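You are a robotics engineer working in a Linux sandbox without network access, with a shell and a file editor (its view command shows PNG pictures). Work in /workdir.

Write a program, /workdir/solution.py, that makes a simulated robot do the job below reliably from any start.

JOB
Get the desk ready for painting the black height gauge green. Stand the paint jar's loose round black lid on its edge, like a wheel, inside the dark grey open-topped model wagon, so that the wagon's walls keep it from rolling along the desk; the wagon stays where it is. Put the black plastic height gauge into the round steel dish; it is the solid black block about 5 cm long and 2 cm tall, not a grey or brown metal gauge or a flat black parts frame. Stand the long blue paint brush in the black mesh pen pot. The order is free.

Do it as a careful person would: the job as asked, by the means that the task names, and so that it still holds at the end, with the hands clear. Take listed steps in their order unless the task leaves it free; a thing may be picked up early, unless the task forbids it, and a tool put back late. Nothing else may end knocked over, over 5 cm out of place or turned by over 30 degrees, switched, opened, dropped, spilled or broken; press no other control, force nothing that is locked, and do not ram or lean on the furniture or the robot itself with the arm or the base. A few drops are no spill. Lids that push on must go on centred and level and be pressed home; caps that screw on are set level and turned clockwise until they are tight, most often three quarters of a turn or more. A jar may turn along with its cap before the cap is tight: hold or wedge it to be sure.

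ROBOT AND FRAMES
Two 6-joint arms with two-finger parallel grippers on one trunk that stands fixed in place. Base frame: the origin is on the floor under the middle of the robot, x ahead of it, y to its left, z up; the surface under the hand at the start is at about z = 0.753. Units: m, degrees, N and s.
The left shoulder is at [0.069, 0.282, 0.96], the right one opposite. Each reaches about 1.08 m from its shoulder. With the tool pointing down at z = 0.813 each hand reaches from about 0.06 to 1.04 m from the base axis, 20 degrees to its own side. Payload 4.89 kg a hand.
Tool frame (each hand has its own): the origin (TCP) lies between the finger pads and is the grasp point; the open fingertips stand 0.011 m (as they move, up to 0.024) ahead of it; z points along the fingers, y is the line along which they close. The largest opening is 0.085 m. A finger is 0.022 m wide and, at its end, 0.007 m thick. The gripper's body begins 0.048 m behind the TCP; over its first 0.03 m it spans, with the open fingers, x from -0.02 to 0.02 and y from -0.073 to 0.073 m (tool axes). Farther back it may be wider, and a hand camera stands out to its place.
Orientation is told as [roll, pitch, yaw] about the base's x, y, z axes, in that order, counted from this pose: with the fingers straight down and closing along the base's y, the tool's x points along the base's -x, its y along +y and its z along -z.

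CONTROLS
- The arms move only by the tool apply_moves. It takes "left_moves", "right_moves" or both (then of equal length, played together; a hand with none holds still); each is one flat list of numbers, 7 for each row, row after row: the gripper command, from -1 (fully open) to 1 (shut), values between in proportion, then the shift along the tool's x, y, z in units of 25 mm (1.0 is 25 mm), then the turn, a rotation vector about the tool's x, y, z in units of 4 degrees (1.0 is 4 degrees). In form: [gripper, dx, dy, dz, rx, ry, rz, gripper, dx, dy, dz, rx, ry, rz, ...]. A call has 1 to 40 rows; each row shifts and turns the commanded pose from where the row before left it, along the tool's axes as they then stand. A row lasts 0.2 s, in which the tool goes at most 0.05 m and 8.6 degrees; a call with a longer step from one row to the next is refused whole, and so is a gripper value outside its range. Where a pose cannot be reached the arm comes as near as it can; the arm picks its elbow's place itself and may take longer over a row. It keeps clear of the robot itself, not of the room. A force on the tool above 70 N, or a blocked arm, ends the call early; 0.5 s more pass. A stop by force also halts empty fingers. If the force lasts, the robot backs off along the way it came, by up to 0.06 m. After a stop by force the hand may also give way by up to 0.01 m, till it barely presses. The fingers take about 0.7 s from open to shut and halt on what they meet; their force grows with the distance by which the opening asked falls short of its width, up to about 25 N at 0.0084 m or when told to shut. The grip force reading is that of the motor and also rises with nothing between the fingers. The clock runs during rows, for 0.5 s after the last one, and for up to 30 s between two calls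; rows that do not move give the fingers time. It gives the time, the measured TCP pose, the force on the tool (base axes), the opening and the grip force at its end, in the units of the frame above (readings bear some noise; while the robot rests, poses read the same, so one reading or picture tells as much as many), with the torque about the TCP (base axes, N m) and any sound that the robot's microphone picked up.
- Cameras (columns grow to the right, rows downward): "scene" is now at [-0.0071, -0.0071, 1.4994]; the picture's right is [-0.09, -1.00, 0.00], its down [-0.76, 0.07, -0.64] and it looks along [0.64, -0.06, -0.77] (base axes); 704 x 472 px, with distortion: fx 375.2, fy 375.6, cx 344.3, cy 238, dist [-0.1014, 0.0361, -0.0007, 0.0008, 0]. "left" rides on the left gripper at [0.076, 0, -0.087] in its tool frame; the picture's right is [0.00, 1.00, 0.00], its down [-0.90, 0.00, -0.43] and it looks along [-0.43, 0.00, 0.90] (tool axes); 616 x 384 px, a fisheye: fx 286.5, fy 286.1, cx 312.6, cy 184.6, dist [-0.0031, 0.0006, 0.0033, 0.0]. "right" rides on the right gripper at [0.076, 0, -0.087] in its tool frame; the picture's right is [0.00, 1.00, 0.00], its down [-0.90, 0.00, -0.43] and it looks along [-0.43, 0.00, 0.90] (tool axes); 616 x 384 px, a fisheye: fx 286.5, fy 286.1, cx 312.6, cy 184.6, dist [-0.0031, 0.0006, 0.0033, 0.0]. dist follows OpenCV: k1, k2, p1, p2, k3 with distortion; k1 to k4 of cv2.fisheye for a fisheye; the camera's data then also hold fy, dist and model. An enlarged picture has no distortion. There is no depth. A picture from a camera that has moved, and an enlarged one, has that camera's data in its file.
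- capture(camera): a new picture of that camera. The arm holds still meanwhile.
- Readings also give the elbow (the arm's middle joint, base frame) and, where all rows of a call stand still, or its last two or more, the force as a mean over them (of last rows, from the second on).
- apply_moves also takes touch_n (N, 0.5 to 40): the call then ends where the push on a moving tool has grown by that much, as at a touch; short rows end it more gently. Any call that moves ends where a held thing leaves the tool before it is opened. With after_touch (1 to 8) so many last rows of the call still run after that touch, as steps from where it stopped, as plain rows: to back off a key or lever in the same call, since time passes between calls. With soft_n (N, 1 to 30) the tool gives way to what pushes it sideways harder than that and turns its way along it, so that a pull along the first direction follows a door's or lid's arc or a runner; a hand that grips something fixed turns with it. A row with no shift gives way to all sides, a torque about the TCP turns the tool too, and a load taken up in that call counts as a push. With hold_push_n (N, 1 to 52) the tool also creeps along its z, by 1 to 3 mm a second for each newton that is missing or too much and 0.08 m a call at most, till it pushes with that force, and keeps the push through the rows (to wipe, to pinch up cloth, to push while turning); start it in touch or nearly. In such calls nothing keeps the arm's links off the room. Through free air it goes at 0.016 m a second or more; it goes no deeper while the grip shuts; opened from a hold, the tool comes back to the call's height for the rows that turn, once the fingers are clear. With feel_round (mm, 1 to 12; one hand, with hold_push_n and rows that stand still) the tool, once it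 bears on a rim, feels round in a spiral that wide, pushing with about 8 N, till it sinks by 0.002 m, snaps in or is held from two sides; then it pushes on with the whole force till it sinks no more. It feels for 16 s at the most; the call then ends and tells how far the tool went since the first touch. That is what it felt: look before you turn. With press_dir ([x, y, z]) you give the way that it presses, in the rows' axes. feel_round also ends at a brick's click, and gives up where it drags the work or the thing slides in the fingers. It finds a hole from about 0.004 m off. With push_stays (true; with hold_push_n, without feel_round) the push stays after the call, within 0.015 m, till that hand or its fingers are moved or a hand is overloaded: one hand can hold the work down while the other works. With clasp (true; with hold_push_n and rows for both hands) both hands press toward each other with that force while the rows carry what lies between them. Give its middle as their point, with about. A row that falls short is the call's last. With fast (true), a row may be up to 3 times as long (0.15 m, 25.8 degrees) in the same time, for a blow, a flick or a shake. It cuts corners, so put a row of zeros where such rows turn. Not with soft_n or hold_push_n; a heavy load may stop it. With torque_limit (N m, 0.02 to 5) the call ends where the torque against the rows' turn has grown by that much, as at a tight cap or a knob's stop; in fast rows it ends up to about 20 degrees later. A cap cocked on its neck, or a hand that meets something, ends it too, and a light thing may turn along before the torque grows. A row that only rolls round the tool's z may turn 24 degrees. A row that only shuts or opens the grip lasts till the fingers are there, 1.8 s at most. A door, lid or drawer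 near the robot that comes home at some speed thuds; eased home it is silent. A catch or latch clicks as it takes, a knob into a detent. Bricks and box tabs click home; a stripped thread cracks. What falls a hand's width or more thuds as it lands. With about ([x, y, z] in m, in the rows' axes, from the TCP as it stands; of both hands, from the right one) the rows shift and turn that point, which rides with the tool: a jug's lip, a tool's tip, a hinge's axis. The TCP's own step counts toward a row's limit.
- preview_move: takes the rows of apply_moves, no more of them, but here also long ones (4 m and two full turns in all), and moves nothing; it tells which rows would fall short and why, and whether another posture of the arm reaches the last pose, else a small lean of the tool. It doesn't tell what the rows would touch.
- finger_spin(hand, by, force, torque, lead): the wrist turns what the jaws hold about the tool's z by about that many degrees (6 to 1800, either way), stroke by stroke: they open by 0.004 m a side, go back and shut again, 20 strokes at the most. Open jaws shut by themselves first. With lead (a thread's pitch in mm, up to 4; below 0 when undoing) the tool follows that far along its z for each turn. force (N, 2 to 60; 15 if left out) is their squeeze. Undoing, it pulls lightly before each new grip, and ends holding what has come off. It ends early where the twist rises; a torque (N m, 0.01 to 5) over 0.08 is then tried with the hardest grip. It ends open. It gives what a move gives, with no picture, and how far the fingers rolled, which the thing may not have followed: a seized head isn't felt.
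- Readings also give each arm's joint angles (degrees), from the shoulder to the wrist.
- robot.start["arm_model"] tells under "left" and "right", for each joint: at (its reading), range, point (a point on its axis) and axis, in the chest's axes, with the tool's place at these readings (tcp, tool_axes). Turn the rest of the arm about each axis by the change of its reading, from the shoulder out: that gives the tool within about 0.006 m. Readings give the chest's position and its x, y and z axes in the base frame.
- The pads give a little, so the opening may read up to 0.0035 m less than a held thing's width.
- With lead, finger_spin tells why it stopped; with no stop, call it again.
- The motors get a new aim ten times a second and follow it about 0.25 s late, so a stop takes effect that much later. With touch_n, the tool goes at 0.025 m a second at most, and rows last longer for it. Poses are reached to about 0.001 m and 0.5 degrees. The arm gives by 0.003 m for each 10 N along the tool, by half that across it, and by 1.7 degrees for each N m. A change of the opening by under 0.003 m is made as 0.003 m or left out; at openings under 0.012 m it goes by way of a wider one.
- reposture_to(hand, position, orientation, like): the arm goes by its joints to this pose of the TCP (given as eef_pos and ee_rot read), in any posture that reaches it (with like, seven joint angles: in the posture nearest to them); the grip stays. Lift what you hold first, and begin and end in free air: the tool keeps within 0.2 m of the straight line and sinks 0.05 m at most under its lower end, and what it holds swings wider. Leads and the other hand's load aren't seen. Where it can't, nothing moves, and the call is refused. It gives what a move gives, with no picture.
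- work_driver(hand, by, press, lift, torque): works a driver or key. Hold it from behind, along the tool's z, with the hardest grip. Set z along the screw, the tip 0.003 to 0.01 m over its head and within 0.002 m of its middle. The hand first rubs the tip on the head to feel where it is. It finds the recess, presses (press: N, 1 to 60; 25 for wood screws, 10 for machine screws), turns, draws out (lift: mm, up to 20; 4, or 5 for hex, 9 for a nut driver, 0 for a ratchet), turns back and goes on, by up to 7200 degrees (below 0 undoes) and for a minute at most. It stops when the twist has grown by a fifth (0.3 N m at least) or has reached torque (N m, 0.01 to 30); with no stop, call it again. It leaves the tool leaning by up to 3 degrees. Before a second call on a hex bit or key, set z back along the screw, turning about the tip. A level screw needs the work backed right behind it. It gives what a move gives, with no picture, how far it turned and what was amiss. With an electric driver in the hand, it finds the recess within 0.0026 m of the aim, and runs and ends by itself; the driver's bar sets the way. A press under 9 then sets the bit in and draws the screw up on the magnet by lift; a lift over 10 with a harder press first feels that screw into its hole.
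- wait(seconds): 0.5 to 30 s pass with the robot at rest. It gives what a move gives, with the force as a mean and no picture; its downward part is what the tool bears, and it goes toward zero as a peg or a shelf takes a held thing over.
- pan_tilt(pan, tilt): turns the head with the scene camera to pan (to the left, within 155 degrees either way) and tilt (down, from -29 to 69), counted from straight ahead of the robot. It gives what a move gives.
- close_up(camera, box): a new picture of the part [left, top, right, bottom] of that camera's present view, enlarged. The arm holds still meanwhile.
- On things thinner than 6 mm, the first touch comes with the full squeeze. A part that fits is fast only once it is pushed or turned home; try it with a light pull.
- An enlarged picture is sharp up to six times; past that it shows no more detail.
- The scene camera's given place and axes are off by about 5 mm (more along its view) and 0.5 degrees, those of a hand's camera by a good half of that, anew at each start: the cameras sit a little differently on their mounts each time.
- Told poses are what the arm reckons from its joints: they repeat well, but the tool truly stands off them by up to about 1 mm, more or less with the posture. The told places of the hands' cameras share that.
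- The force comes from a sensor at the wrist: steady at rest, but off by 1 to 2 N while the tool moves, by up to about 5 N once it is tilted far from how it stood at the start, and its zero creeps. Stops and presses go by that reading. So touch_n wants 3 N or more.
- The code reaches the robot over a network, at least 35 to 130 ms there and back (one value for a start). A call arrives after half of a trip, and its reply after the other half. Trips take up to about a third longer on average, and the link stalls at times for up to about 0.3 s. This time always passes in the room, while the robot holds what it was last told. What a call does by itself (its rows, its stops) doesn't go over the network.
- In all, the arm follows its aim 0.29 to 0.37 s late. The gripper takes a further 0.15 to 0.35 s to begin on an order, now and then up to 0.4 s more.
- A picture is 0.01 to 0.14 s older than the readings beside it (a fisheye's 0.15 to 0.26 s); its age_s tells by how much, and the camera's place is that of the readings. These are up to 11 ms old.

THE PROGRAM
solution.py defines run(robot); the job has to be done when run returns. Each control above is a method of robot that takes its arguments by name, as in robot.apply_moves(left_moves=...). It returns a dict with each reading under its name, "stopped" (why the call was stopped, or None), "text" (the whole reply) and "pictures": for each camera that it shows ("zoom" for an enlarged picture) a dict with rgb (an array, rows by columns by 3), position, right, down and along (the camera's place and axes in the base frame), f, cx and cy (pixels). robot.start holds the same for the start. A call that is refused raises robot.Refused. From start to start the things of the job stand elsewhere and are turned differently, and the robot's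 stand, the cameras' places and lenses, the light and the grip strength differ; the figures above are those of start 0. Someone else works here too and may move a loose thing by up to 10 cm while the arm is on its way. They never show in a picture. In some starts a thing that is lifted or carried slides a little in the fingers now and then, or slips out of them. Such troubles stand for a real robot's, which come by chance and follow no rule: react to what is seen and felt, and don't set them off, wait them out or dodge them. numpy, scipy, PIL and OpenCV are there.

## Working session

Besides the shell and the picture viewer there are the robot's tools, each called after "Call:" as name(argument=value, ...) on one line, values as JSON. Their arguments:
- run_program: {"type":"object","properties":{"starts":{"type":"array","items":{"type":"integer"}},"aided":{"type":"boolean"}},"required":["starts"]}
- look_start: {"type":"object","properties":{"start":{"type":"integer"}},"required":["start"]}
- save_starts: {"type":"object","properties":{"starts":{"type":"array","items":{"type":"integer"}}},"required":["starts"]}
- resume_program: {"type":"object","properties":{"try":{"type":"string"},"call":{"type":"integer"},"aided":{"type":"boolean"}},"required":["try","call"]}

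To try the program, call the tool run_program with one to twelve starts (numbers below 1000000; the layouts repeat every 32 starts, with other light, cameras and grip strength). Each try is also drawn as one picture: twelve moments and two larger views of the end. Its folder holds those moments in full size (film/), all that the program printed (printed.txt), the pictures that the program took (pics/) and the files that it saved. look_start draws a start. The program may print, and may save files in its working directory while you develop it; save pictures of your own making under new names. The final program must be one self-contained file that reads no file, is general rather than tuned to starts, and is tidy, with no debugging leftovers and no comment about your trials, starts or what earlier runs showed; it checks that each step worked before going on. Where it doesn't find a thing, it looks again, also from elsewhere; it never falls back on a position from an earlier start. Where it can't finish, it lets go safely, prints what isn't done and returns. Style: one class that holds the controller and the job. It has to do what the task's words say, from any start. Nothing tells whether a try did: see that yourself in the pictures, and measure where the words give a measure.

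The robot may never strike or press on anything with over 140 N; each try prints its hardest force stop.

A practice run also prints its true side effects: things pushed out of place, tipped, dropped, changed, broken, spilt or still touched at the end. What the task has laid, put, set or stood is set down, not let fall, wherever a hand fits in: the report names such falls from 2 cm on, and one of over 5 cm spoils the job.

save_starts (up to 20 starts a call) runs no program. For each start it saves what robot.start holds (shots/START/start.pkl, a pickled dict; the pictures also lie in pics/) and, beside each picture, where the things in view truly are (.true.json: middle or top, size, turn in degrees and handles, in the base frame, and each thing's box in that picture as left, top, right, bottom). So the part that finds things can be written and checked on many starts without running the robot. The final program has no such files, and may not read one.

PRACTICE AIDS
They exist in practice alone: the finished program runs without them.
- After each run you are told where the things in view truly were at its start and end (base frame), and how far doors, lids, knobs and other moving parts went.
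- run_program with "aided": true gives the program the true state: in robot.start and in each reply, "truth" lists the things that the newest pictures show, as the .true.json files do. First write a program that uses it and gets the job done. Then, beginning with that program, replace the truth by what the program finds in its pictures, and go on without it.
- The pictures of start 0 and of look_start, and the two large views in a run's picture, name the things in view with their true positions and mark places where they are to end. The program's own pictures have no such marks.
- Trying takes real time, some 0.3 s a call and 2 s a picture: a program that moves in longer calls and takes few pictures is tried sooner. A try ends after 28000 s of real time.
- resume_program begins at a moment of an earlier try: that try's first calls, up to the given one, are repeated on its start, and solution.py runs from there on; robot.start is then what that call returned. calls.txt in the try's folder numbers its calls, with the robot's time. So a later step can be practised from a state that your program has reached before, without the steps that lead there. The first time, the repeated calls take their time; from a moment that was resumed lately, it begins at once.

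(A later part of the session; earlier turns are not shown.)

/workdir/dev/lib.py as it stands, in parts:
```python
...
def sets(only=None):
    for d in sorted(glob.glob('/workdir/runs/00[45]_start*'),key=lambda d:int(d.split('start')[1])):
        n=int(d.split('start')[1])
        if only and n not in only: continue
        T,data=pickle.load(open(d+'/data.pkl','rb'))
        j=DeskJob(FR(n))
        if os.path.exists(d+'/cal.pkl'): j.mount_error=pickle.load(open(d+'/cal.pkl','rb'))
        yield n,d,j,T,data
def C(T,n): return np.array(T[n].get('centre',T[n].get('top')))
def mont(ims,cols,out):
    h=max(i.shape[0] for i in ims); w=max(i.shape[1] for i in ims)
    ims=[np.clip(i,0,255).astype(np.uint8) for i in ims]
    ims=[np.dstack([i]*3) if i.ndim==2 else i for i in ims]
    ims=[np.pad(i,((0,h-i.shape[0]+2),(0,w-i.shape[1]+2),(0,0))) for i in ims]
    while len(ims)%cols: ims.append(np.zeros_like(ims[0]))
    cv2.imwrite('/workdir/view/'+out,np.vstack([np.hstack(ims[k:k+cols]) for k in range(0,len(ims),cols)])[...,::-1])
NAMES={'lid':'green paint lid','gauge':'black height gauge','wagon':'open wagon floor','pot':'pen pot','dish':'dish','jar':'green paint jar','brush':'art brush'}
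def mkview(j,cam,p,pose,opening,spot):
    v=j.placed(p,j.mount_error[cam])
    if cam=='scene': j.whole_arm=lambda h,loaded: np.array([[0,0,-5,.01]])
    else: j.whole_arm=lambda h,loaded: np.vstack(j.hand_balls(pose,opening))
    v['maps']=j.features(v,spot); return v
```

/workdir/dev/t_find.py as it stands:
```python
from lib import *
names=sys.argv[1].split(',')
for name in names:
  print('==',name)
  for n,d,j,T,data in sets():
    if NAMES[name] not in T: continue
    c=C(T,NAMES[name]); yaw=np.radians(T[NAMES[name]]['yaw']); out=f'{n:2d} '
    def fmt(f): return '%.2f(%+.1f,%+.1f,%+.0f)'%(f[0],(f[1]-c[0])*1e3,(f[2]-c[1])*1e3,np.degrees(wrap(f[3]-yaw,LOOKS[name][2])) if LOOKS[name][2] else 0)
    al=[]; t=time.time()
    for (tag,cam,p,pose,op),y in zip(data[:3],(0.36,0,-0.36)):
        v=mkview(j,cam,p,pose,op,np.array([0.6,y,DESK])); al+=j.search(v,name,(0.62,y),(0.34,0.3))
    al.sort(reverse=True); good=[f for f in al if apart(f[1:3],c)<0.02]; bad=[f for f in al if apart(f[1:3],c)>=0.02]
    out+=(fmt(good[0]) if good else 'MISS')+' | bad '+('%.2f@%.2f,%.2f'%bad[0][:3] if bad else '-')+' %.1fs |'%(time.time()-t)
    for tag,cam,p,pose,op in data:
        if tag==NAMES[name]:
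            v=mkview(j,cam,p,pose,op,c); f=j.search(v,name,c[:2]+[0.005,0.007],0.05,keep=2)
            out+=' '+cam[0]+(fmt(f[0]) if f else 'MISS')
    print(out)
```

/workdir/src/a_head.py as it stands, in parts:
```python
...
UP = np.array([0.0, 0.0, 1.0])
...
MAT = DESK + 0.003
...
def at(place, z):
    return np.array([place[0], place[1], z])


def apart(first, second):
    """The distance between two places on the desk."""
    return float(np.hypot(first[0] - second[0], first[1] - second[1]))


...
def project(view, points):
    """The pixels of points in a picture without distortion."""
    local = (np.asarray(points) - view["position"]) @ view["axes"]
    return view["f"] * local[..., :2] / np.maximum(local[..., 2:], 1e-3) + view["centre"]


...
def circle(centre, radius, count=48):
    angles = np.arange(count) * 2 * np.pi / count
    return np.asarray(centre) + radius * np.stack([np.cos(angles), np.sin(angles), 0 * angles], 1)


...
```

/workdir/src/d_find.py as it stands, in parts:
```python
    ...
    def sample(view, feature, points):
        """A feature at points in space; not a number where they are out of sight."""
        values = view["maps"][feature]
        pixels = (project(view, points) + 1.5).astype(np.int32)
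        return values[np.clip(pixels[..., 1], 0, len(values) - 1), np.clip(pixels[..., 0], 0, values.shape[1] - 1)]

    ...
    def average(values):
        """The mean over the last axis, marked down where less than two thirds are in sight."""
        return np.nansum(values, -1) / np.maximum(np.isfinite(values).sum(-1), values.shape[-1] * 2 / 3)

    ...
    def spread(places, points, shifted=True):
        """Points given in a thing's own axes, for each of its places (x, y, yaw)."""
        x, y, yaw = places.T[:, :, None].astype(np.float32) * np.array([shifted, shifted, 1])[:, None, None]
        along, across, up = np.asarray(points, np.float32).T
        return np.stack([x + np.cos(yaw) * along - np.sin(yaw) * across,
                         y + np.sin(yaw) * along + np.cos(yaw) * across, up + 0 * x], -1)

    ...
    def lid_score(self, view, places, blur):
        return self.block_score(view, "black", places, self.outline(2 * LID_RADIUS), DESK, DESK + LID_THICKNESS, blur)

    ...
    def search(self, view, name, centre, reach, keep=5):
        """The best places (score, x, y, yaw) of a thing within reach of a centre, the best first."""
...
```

View /workdir/view/b.png

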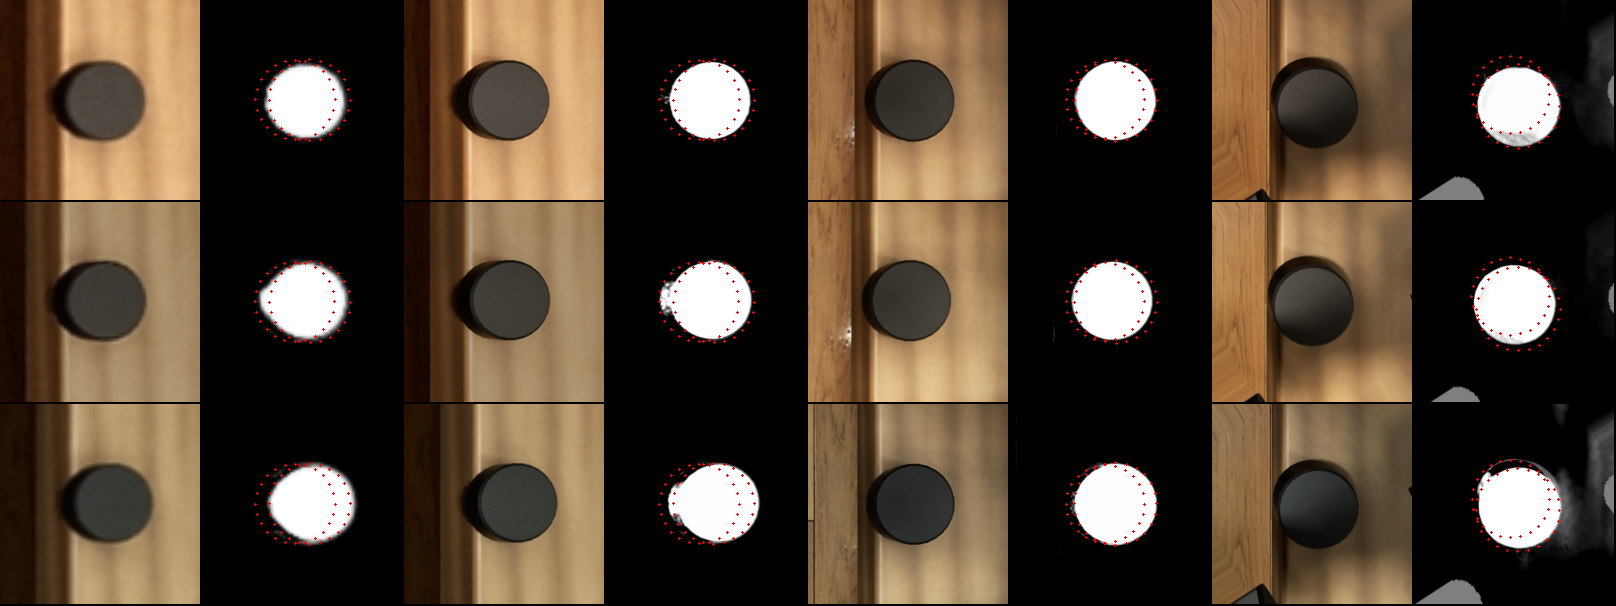

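View /workdir/view/a.png

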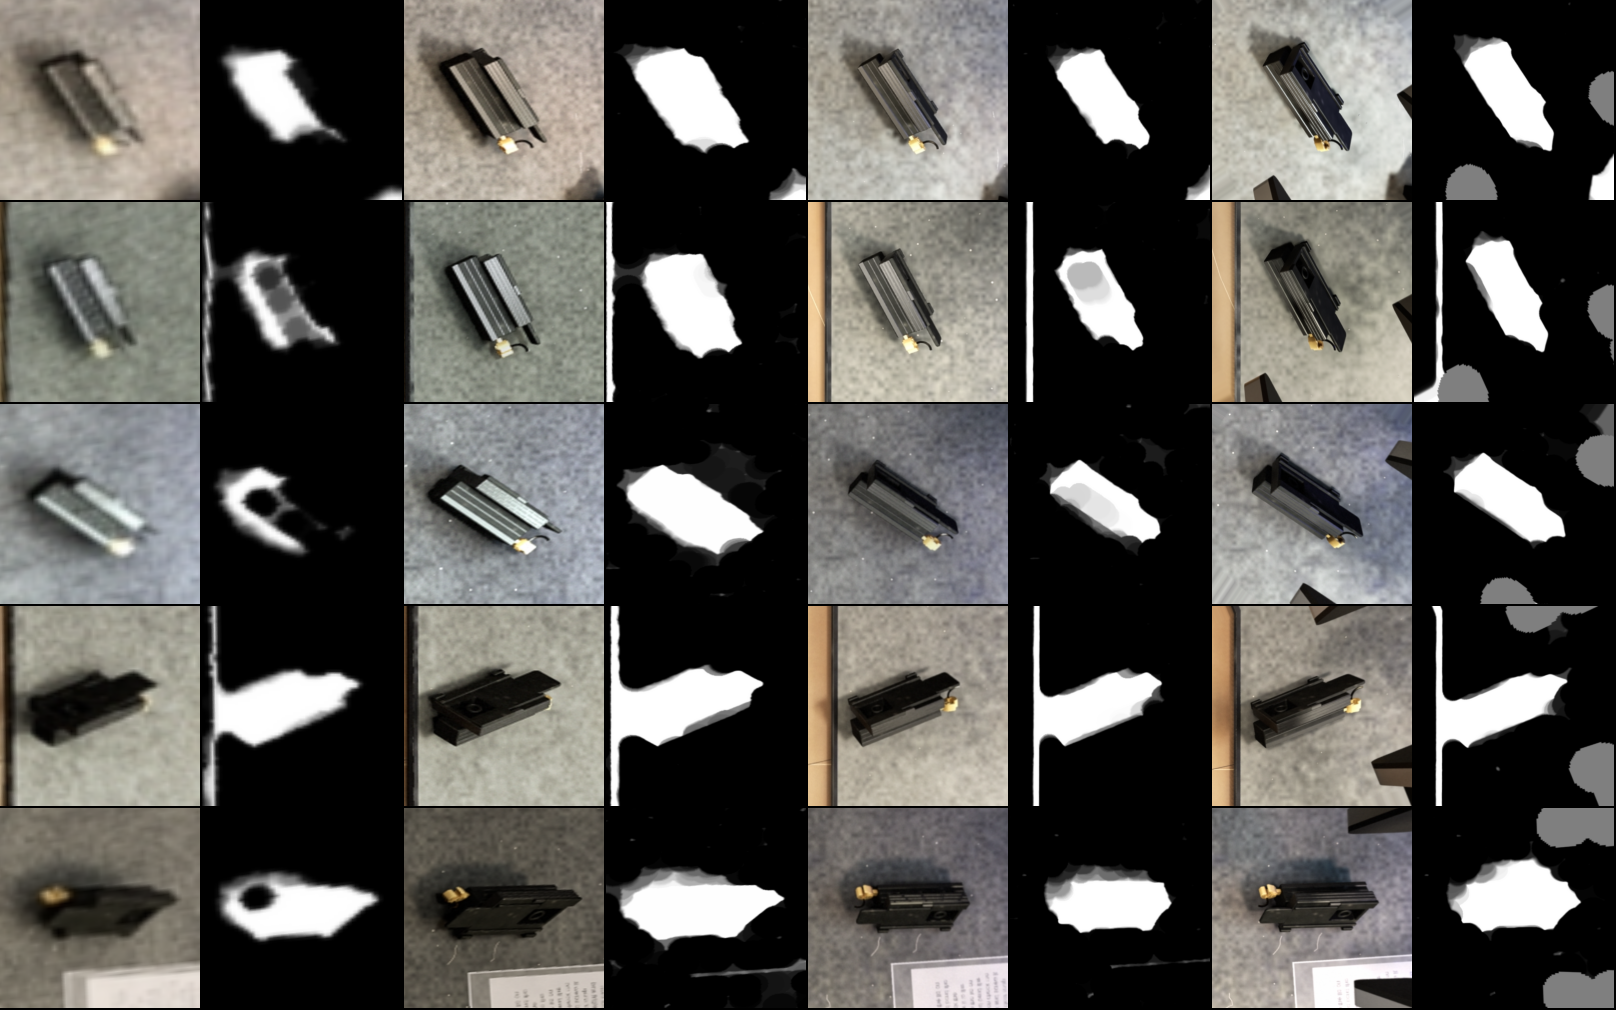

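```bash
cd /workdir; sed -i 's/self.outline(2 \* LID_RADIUS), DESK, DESK + LID_THICKNESS, blur)/self.outline(2 * LID_RADIUS), DESK + LID_THICKNESS, DESK + LID_THICKNESS, blur)/' src/d_find.py; cd dev; cat > t_g.py <<'E'
from lib import *
ims=[]
for n,d,j,T,data in sets():
    c=C(T,NAMES['gauge']); out=f'{n:2d}'
    k=0
    for tag,cam,p,pose,op in data:
        if tag=='cal' and (cam=='scene' or pose[0][2]>0.9):
            v=mkview(j,cam,p,pose,op,np.array([0.72,-0.05,MAT])); f=j.search(v,'gauge',(0.72,-0.05),0.22,keep=8)
            good=[g for g in f if apart(g[1:3],c)<0.02]; bad=[g for g in f if apart(g[1:3],c)>=0.02]
            out+=' | %s %s bad %s'%(cam[0],'%.2f'%good[0][0] if good else '  - ',' '.join('%.2f@%.2f,%.2f'%b[:3] for b in bad[:2]))
            if n in(0,13,15) and cam!='left':
                im=v['rgb'].copy()
                for g in f[:5]:
                    u=project(v,at(g[1:3],MAT+.01)); cv2.putText(im,'%.2f'%g[0],tuple(int(x) for x in u),0,.6,(255,0,0),2)
                ims.append(im)
    print(out)
mont(ims,3,'a.png')
E
python3 t_g.py; python3 t_find.py lid
```

```text
 0 | s 0.90 bad 0.78@0.63,0.07 0.67@0.64,0.07 | r 0.95 bad 0.87@0.76,-0.01 0.62@0.77,0.03 | l 0.95 bad 0.81@0.76,-0.01 0.64@0.80,-0.01
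 1 | s   -  bad 0.63@0.82,0.05 0.52@0.76,-0.02 | r   -  bad 0.78@0.76,-0.01 0.66@0.77,0.03 | l   -  bad 0.82@0.76,-0.01 0.69@0.76,-0.02
 2 | s   -  bad 0.59@0.82,0.05 0.55@0.76,-0.02 | r   -  bad 0.78@0.76,-0.01 0.67@0.77,0.03 | l   -  bad 0.68@0.76,-0.01 0.67@0.81,-0.01
 4 | s 0.96 bad 0.53@0.71,-0.07 0.53@0.77,-0.01 | r   -  bad 0.85@0.71,-0.06 0.73@0.71,-0.07 | l   -  bad 0.87@0.71,-0.06 0.73@0.71,-0.07
 5 | s   -  bad 0.64@0.82,0.05 0.53@0.76,-0.02 | r   -  bad 0.67@0.77,0.03 0.66@0.76,-0.01 | l   -  bad 0.71@0.76,-0.01 0.66@0.77,0.03
 7 | s   -  bad 0.60@0.67,0.12 0.59@0.65,0.12 | r   -  bad 0.82@0.81,0.04 0.69@0.86,0.05 | l   -  bad 0.81@0.81,0.04 0.66@0.81,0.03
10 | s   -  bad 0.67@0.87,0.05 0.52@0.81,-0.02 | r   -  bad 0.83@0.81,-0.01 0.72@0.81,-0.02 | l   -  bad 0.81@0.81,-0.01 0.75@0.86,-0.01
12 | s 0.96 bad 0.50@0.81,0.03 0.49@0.77,0.06 | r 0.92 bad 0.84@0.81,0.04 0.63@0.86,0.04 | l 0.92 bad 0.75@0.81,0.04 0.65@0.86,0.04
13 | s   -  bad 0.70@0.62,-0.08 0.65@0.61,-0.06 | r   -  bad 0.83@0.76,-0.01 0.67@0.81,-0.01 | l   -  bad 0.77@0.76,-0.02 0.77@0.76,-0.01
14 | s 0.83 bad 0.63@0.82,0.10 0.53@0.76,0.03 | r 0.82 bad 0.83@0.76,0.04 0.75@0.81,0.04 | l 0.84 bad 0.83@0.76,0.04 0.77@0.81,0.04
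15 | s 0.84 bad 0.67@0.82,0.05 0.54@0.77,0.05 | r   -  bad 0.77@0.76,-0.01 0.68@0.77,0.03 | l   -  bad 0.84@0.76,-0.01 0.74@0.76,-0.02
17 | s   -  bad 0.56@0.82,0.05 0.55@0.76,-0.02 | r   -  bad 0.84@0.76,-0.01 0.68@0.81,-0.00 | l   -  bad 0.82@0.76,-0.01 0.71@0.81,-0.00
19 | s   -  bad 0.68@0.82,0.05 0.52@0.76,-0.02 | r   -  bad 0.73@0.76,-0.01 0.72@0.81,-0.01 | l   -  bad 0.85@0.76,-0.01 0.75@0.76,-0.02
== lid
 0 0.86(-2.0,-0.8,+0) | bad 0.51@0.71,-0.07 0.9s | s1.00(-1.4,+0.2,+0) r1.00(-0.4,+0.8,+0) r0.97(+0.3,-0.3,+0)
 1 0.98(-1.2,+1.2,+0) | bad 0.55@0.33,0.52 0.9s | s0.95(-1.0,+1.0,+0) r1.00(+0.3,+0.4,+0) r0.95(-0.2,-0.2,+0)
 2 0.94(-1.5,-1.2,+0) | bad 0.55@0.80,-0.24 0.9s | s0.95(-1.4,-1.0,+0) r1.00(-1.9,-1.3,+0) r0.98(-1.6,-1.3,+0)
 4 1.00(+0.7,-0.7,+0) | bad 0.50@0.29,0.49 0.9s | s0.93(+1.1,-1.0,+0) r1.00(-0.9,+0.1,+0) r0.99(-0.5,-1.0,+0)
 5 0.97(-1.8,+0.8,+0) | bad 0.58@0.29,-0.57 0.7s | s0.96(-1.7,+0.2,+0) r1.00(-0.6,+0.5,+0) r1.00(-0.7,+0.2,+0)
 7 0.96(-0.2,+0.4,+0) | bad 0.57@0.95,-0.64 0.8s | s0.94(+0.2,-0.4,+0) r1.00(-0.7,+0.1,+0) r0.94(-0.6,-1.2,+0)
10 0.94(-1.6,-1.8,+0) | bad 0.53@0.95,0.13 0.8s | s0.95(-1.6,-1.5,+0) r1.00(-0.6,+0.7,+0) r0.92(-0.2,-0.2,+0)
12 0.96(-0.3,-0.9,+0) | bad 0.58@0.38,0.55 0.8s | s0.94(-0.1,-0.8,+0) r1.00(-1.0,+0.0,+0) r1.00(-1.0,-0.7,+0)
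13 0.96(+1.5,-0.5,+0) | bad 0.58@0.65,-0.18 0.8s | s0.93(+2.1,-0.3,+0) r1.00(-0.1,+0.0,+0) r0.89(+0.8,-1.0,+0)
14 0.92(-2.3,+0.1,+0) | bad 0.55@0.33,0.54 0.7s | s0.94(-1.7,-0.8,+0) r1.00(-1.0,+0.5,+0) r0.99(-0.7,-1.0,+0)
15 0.90(-2.0,-0.8,+0) | bad 0.59@0.33,0.52 0.7s | s0.92(-1.0,+0.0,+0) r1.00(+0.1,-0.7,+0) r1.00(-0.2,-2.0,+0)
17 0.93(-1.0,+0.4,+0) | bad 0.52@0.75,-0.24 0.9s | s0.99(-0.9,-1.0,+0) r1.00(+0.2,+0.2,+0) r0.97(-0.3,-1.4,+0)
19 0.97(-0.4,+0.8,+0) | bad 0.62@0.73,-0.23 0.7s | s0.96(+0.2,+0.0,+0) r1.00(-0.3,-0.1,+0) r0.99(-0.2,-1.1,+0)
```

View /workdir/view/a.png

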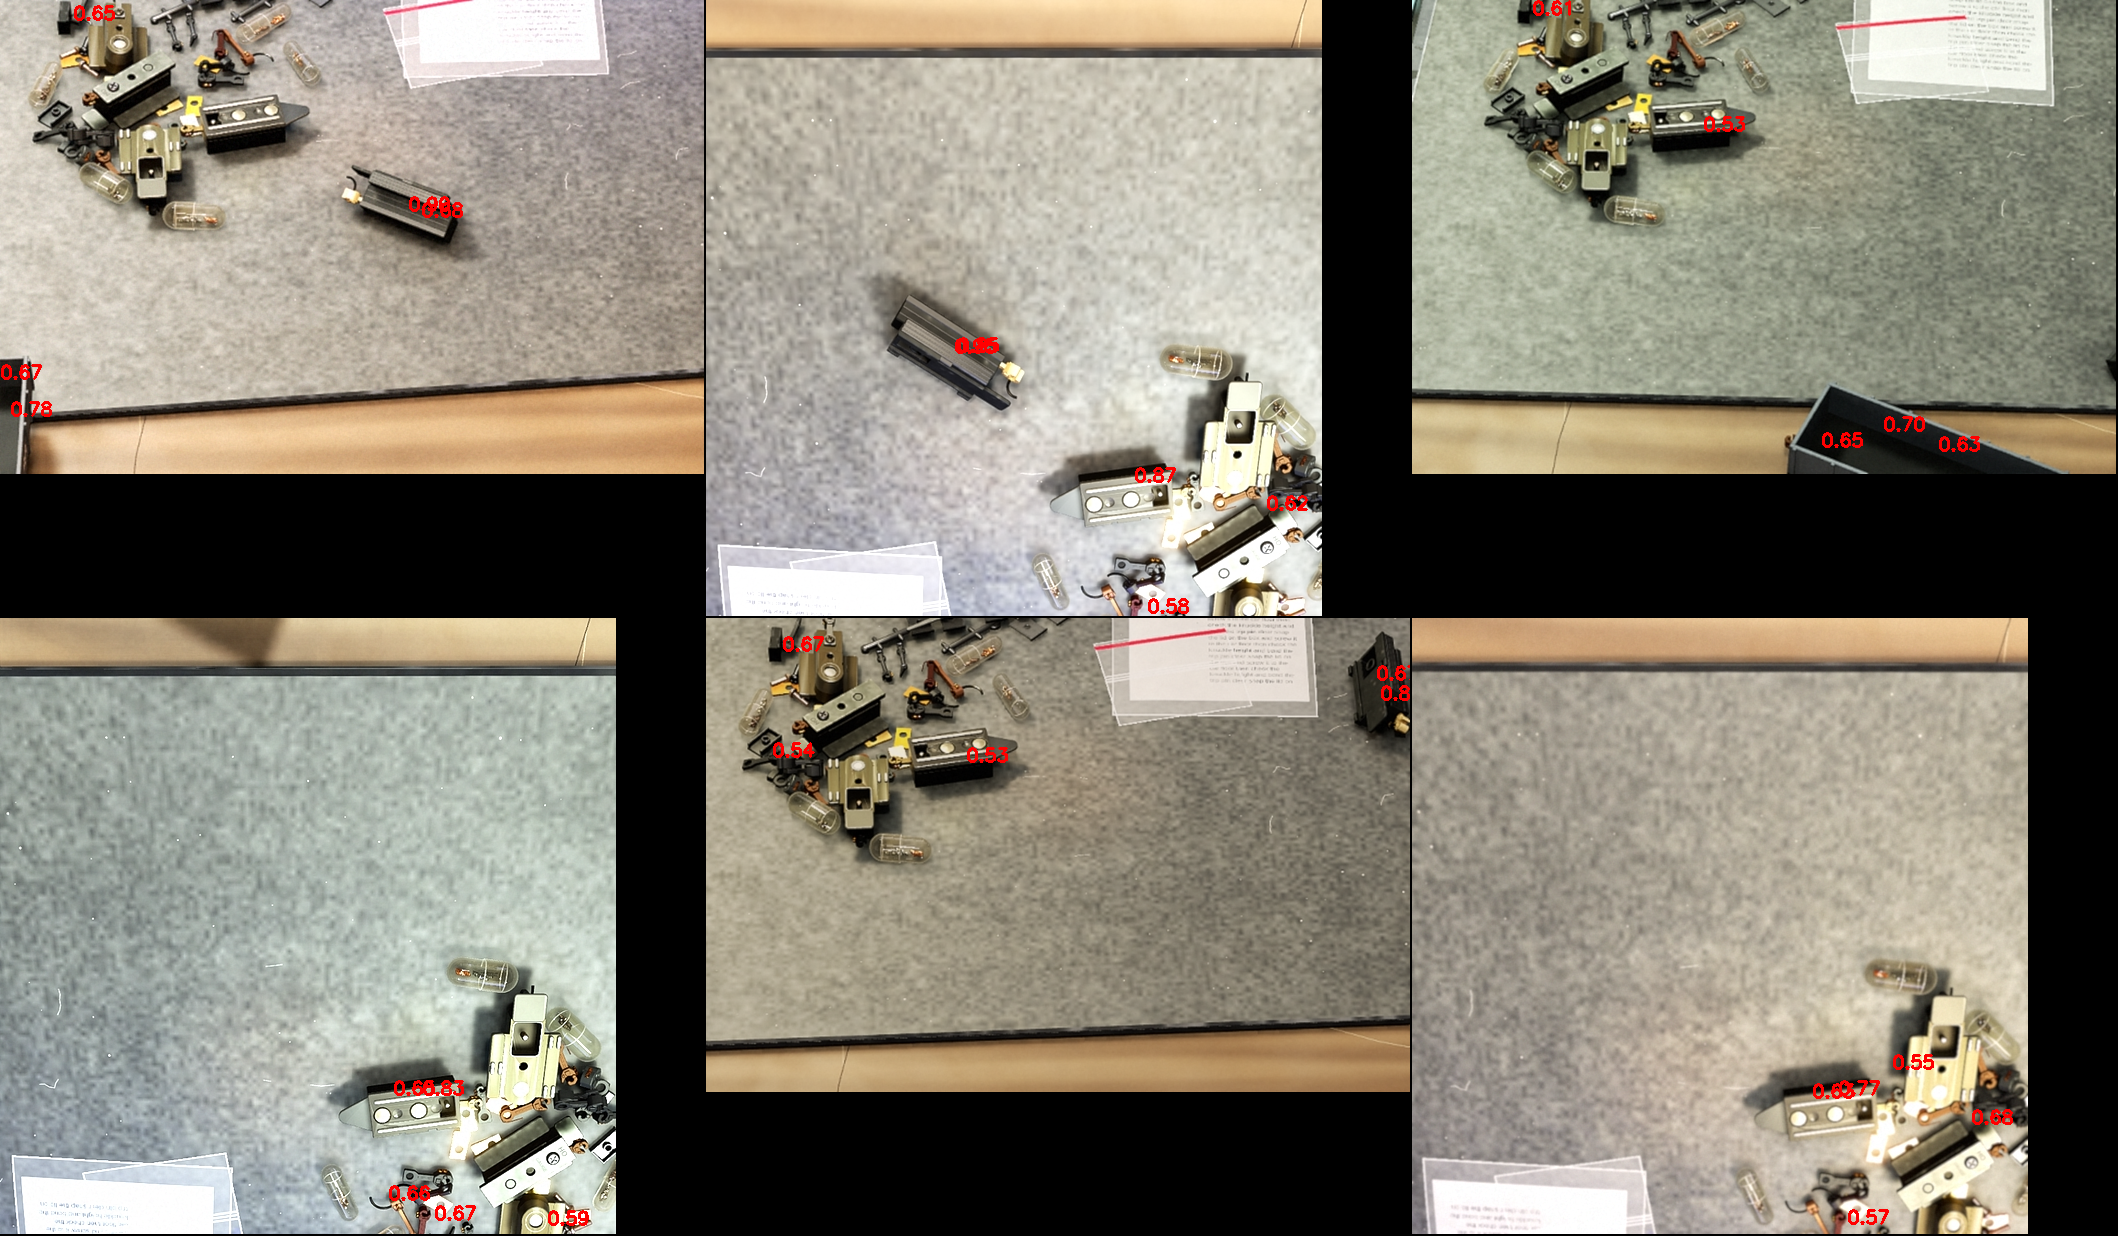

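```bash
cd /workdir/dev; cat > t_g2.py <<'E'
from lib import *
rows=[]
for n,d,j,T,data in sets():
    c=C(T,NAMES['gauge'])
    for tag,cam,p,pose,op in data:
        if tag in('cal',NAMES['gauge']):
            spot=c if tag!='cal' else np.array([0.72,-0.05,MAT])
            v=mkview(j,cam,p,pose,op,spot); f=j.search(v,'gauge',spot[:2],0.2,keep=6)
            seen=False
            for g in f:
                good=apart(g[1:3],c)<0.025
                if good and seen: continue
                seen|=good
                if g[0]<0.6 and not good: continue
                pl=np.array([g[1:]])
                core=[(a,b,MAT+0.01) for a in np.linspace(-.015,.015,9) for b in np.linspace(-.007,.007,7)]
                blk=j.average(j.sample(v,'black',j.spread(pl,core)))[0]
                L=j.sample(v,'light',j.spread(pl,core))[0]
                ring=np.vstack([circle(MAT*UP+.006*UP,r,40)*[1,(r-.008)/r,1] for r in (0.036,0.042,0.048)])
                R=j.sample(v,'light',j.spread(pl,ring))[0]; iso=np.nanmean(j.sample(v,'solid',j.spread(pl,ring)))
                vis=np.isfinite(j.sample(v,'solid',j.spread(pl,circle(MAT*UP+.01*UP,.025)))).mean()
                ends=[(s*a,b,z) for s in(-1,1) for a in np.linspace(.012,.026,8) for b in np.linspace(-.01,.01,11) for z in (MAT+.01,)]
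                W=j.sample(v,'warm',j.spread(pl,ends))[0]; br=np.nansum(W>np.nanmedian(j.sample(v,'warm',j.spread(pl,ring)))+0.12)
                rows.append((good,n,cam[0],g[0],blk,np.nanpercentile(L,90)-np.nanmedian(R),np.nanmedian(L)-np.nanmedian(R),iso,vis,br,g[1],g[2]))
pickle.dump(rows,open('/tmp/rows.pkl','wb'))
A=np.array([r[3:] for r in rows]); G=np.array([r[0] for r in rows]); S=np.array([r[2]=='s' for r in rows])
for nm,m in (('true scene',G&S),('true hand',G&~S),('false scene',~G&S),('false hand',~G&~S)):
    m=m&(A[:,5]>0.8)
    print(nm,m.sum()); print(np.nanpercentile(A[m][:,:7],[0,5,50,95,100],axis=0).round(2))
E
python3 t_g2.py 2>/dev/null
```

```text
true scene 16
[[ 0.82  0.42 -1.62 -1.84  0.    1.    0.  ]
 [ 0.83  0.44 -1.34 -1.81  0.    1.    2.25]
 [ 0.93  0.95 -0.75 -0.91  0.01  1.   13.5 ]
 [ 0.97  1.    0.25 -0.34  0.04  1.   21.25]
 [ 0.97  1.    0.26 -0.32  0.05  1.   28.  ]]
true hand 44
[[ 0.69  0.51 -1.08 -1.83  0.    0.83  3.  ]
 [ 0.81  0.58 -0.97 -1.65  0.    1.    4.  ]
 [ 0.94  0.9  -0.52 -1.07  0.    1.    9.  ]
 [ 1.    0.97 -0.05 -0.59  0.05  1.   22.7 ]
 [ 1.    0.97  0.03 -0.46  0.07  1.   34.  ]]
false scene 1
[[ 0.63  0.49  0.08 -0.48  0.11  0.83 21.  ]
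 [ 0.63  0.49  0.08 -0.48  0.11  0.83 21.  ]
 [ 0.63  0.49  0.08 -0.48  0.11  0.83 21.  ]
 [ 0.63  0.49  0.08 -0.48  0.11  0.83 21.  ]
 [ 0.63  0.49  0.08 -0.48  0.11  0.83 21.  ]]
false hand 109
[[ 0.6   0.2  -0.06 -0.59  0.17  0.81  3.  ]
 [ 0.62  0.25 -0.02 -0.51  0.2   1.    4.  ]
 [ 0.72  0.41  0.09 -0.32  0.3   1.   15.  ]
 [ 0.85  0.62  0.27 -0.14  0.37  1.   26.  ]
 [ 0.87  0.73  0.37 -0.11  0.42  1.   37.  ]]
```

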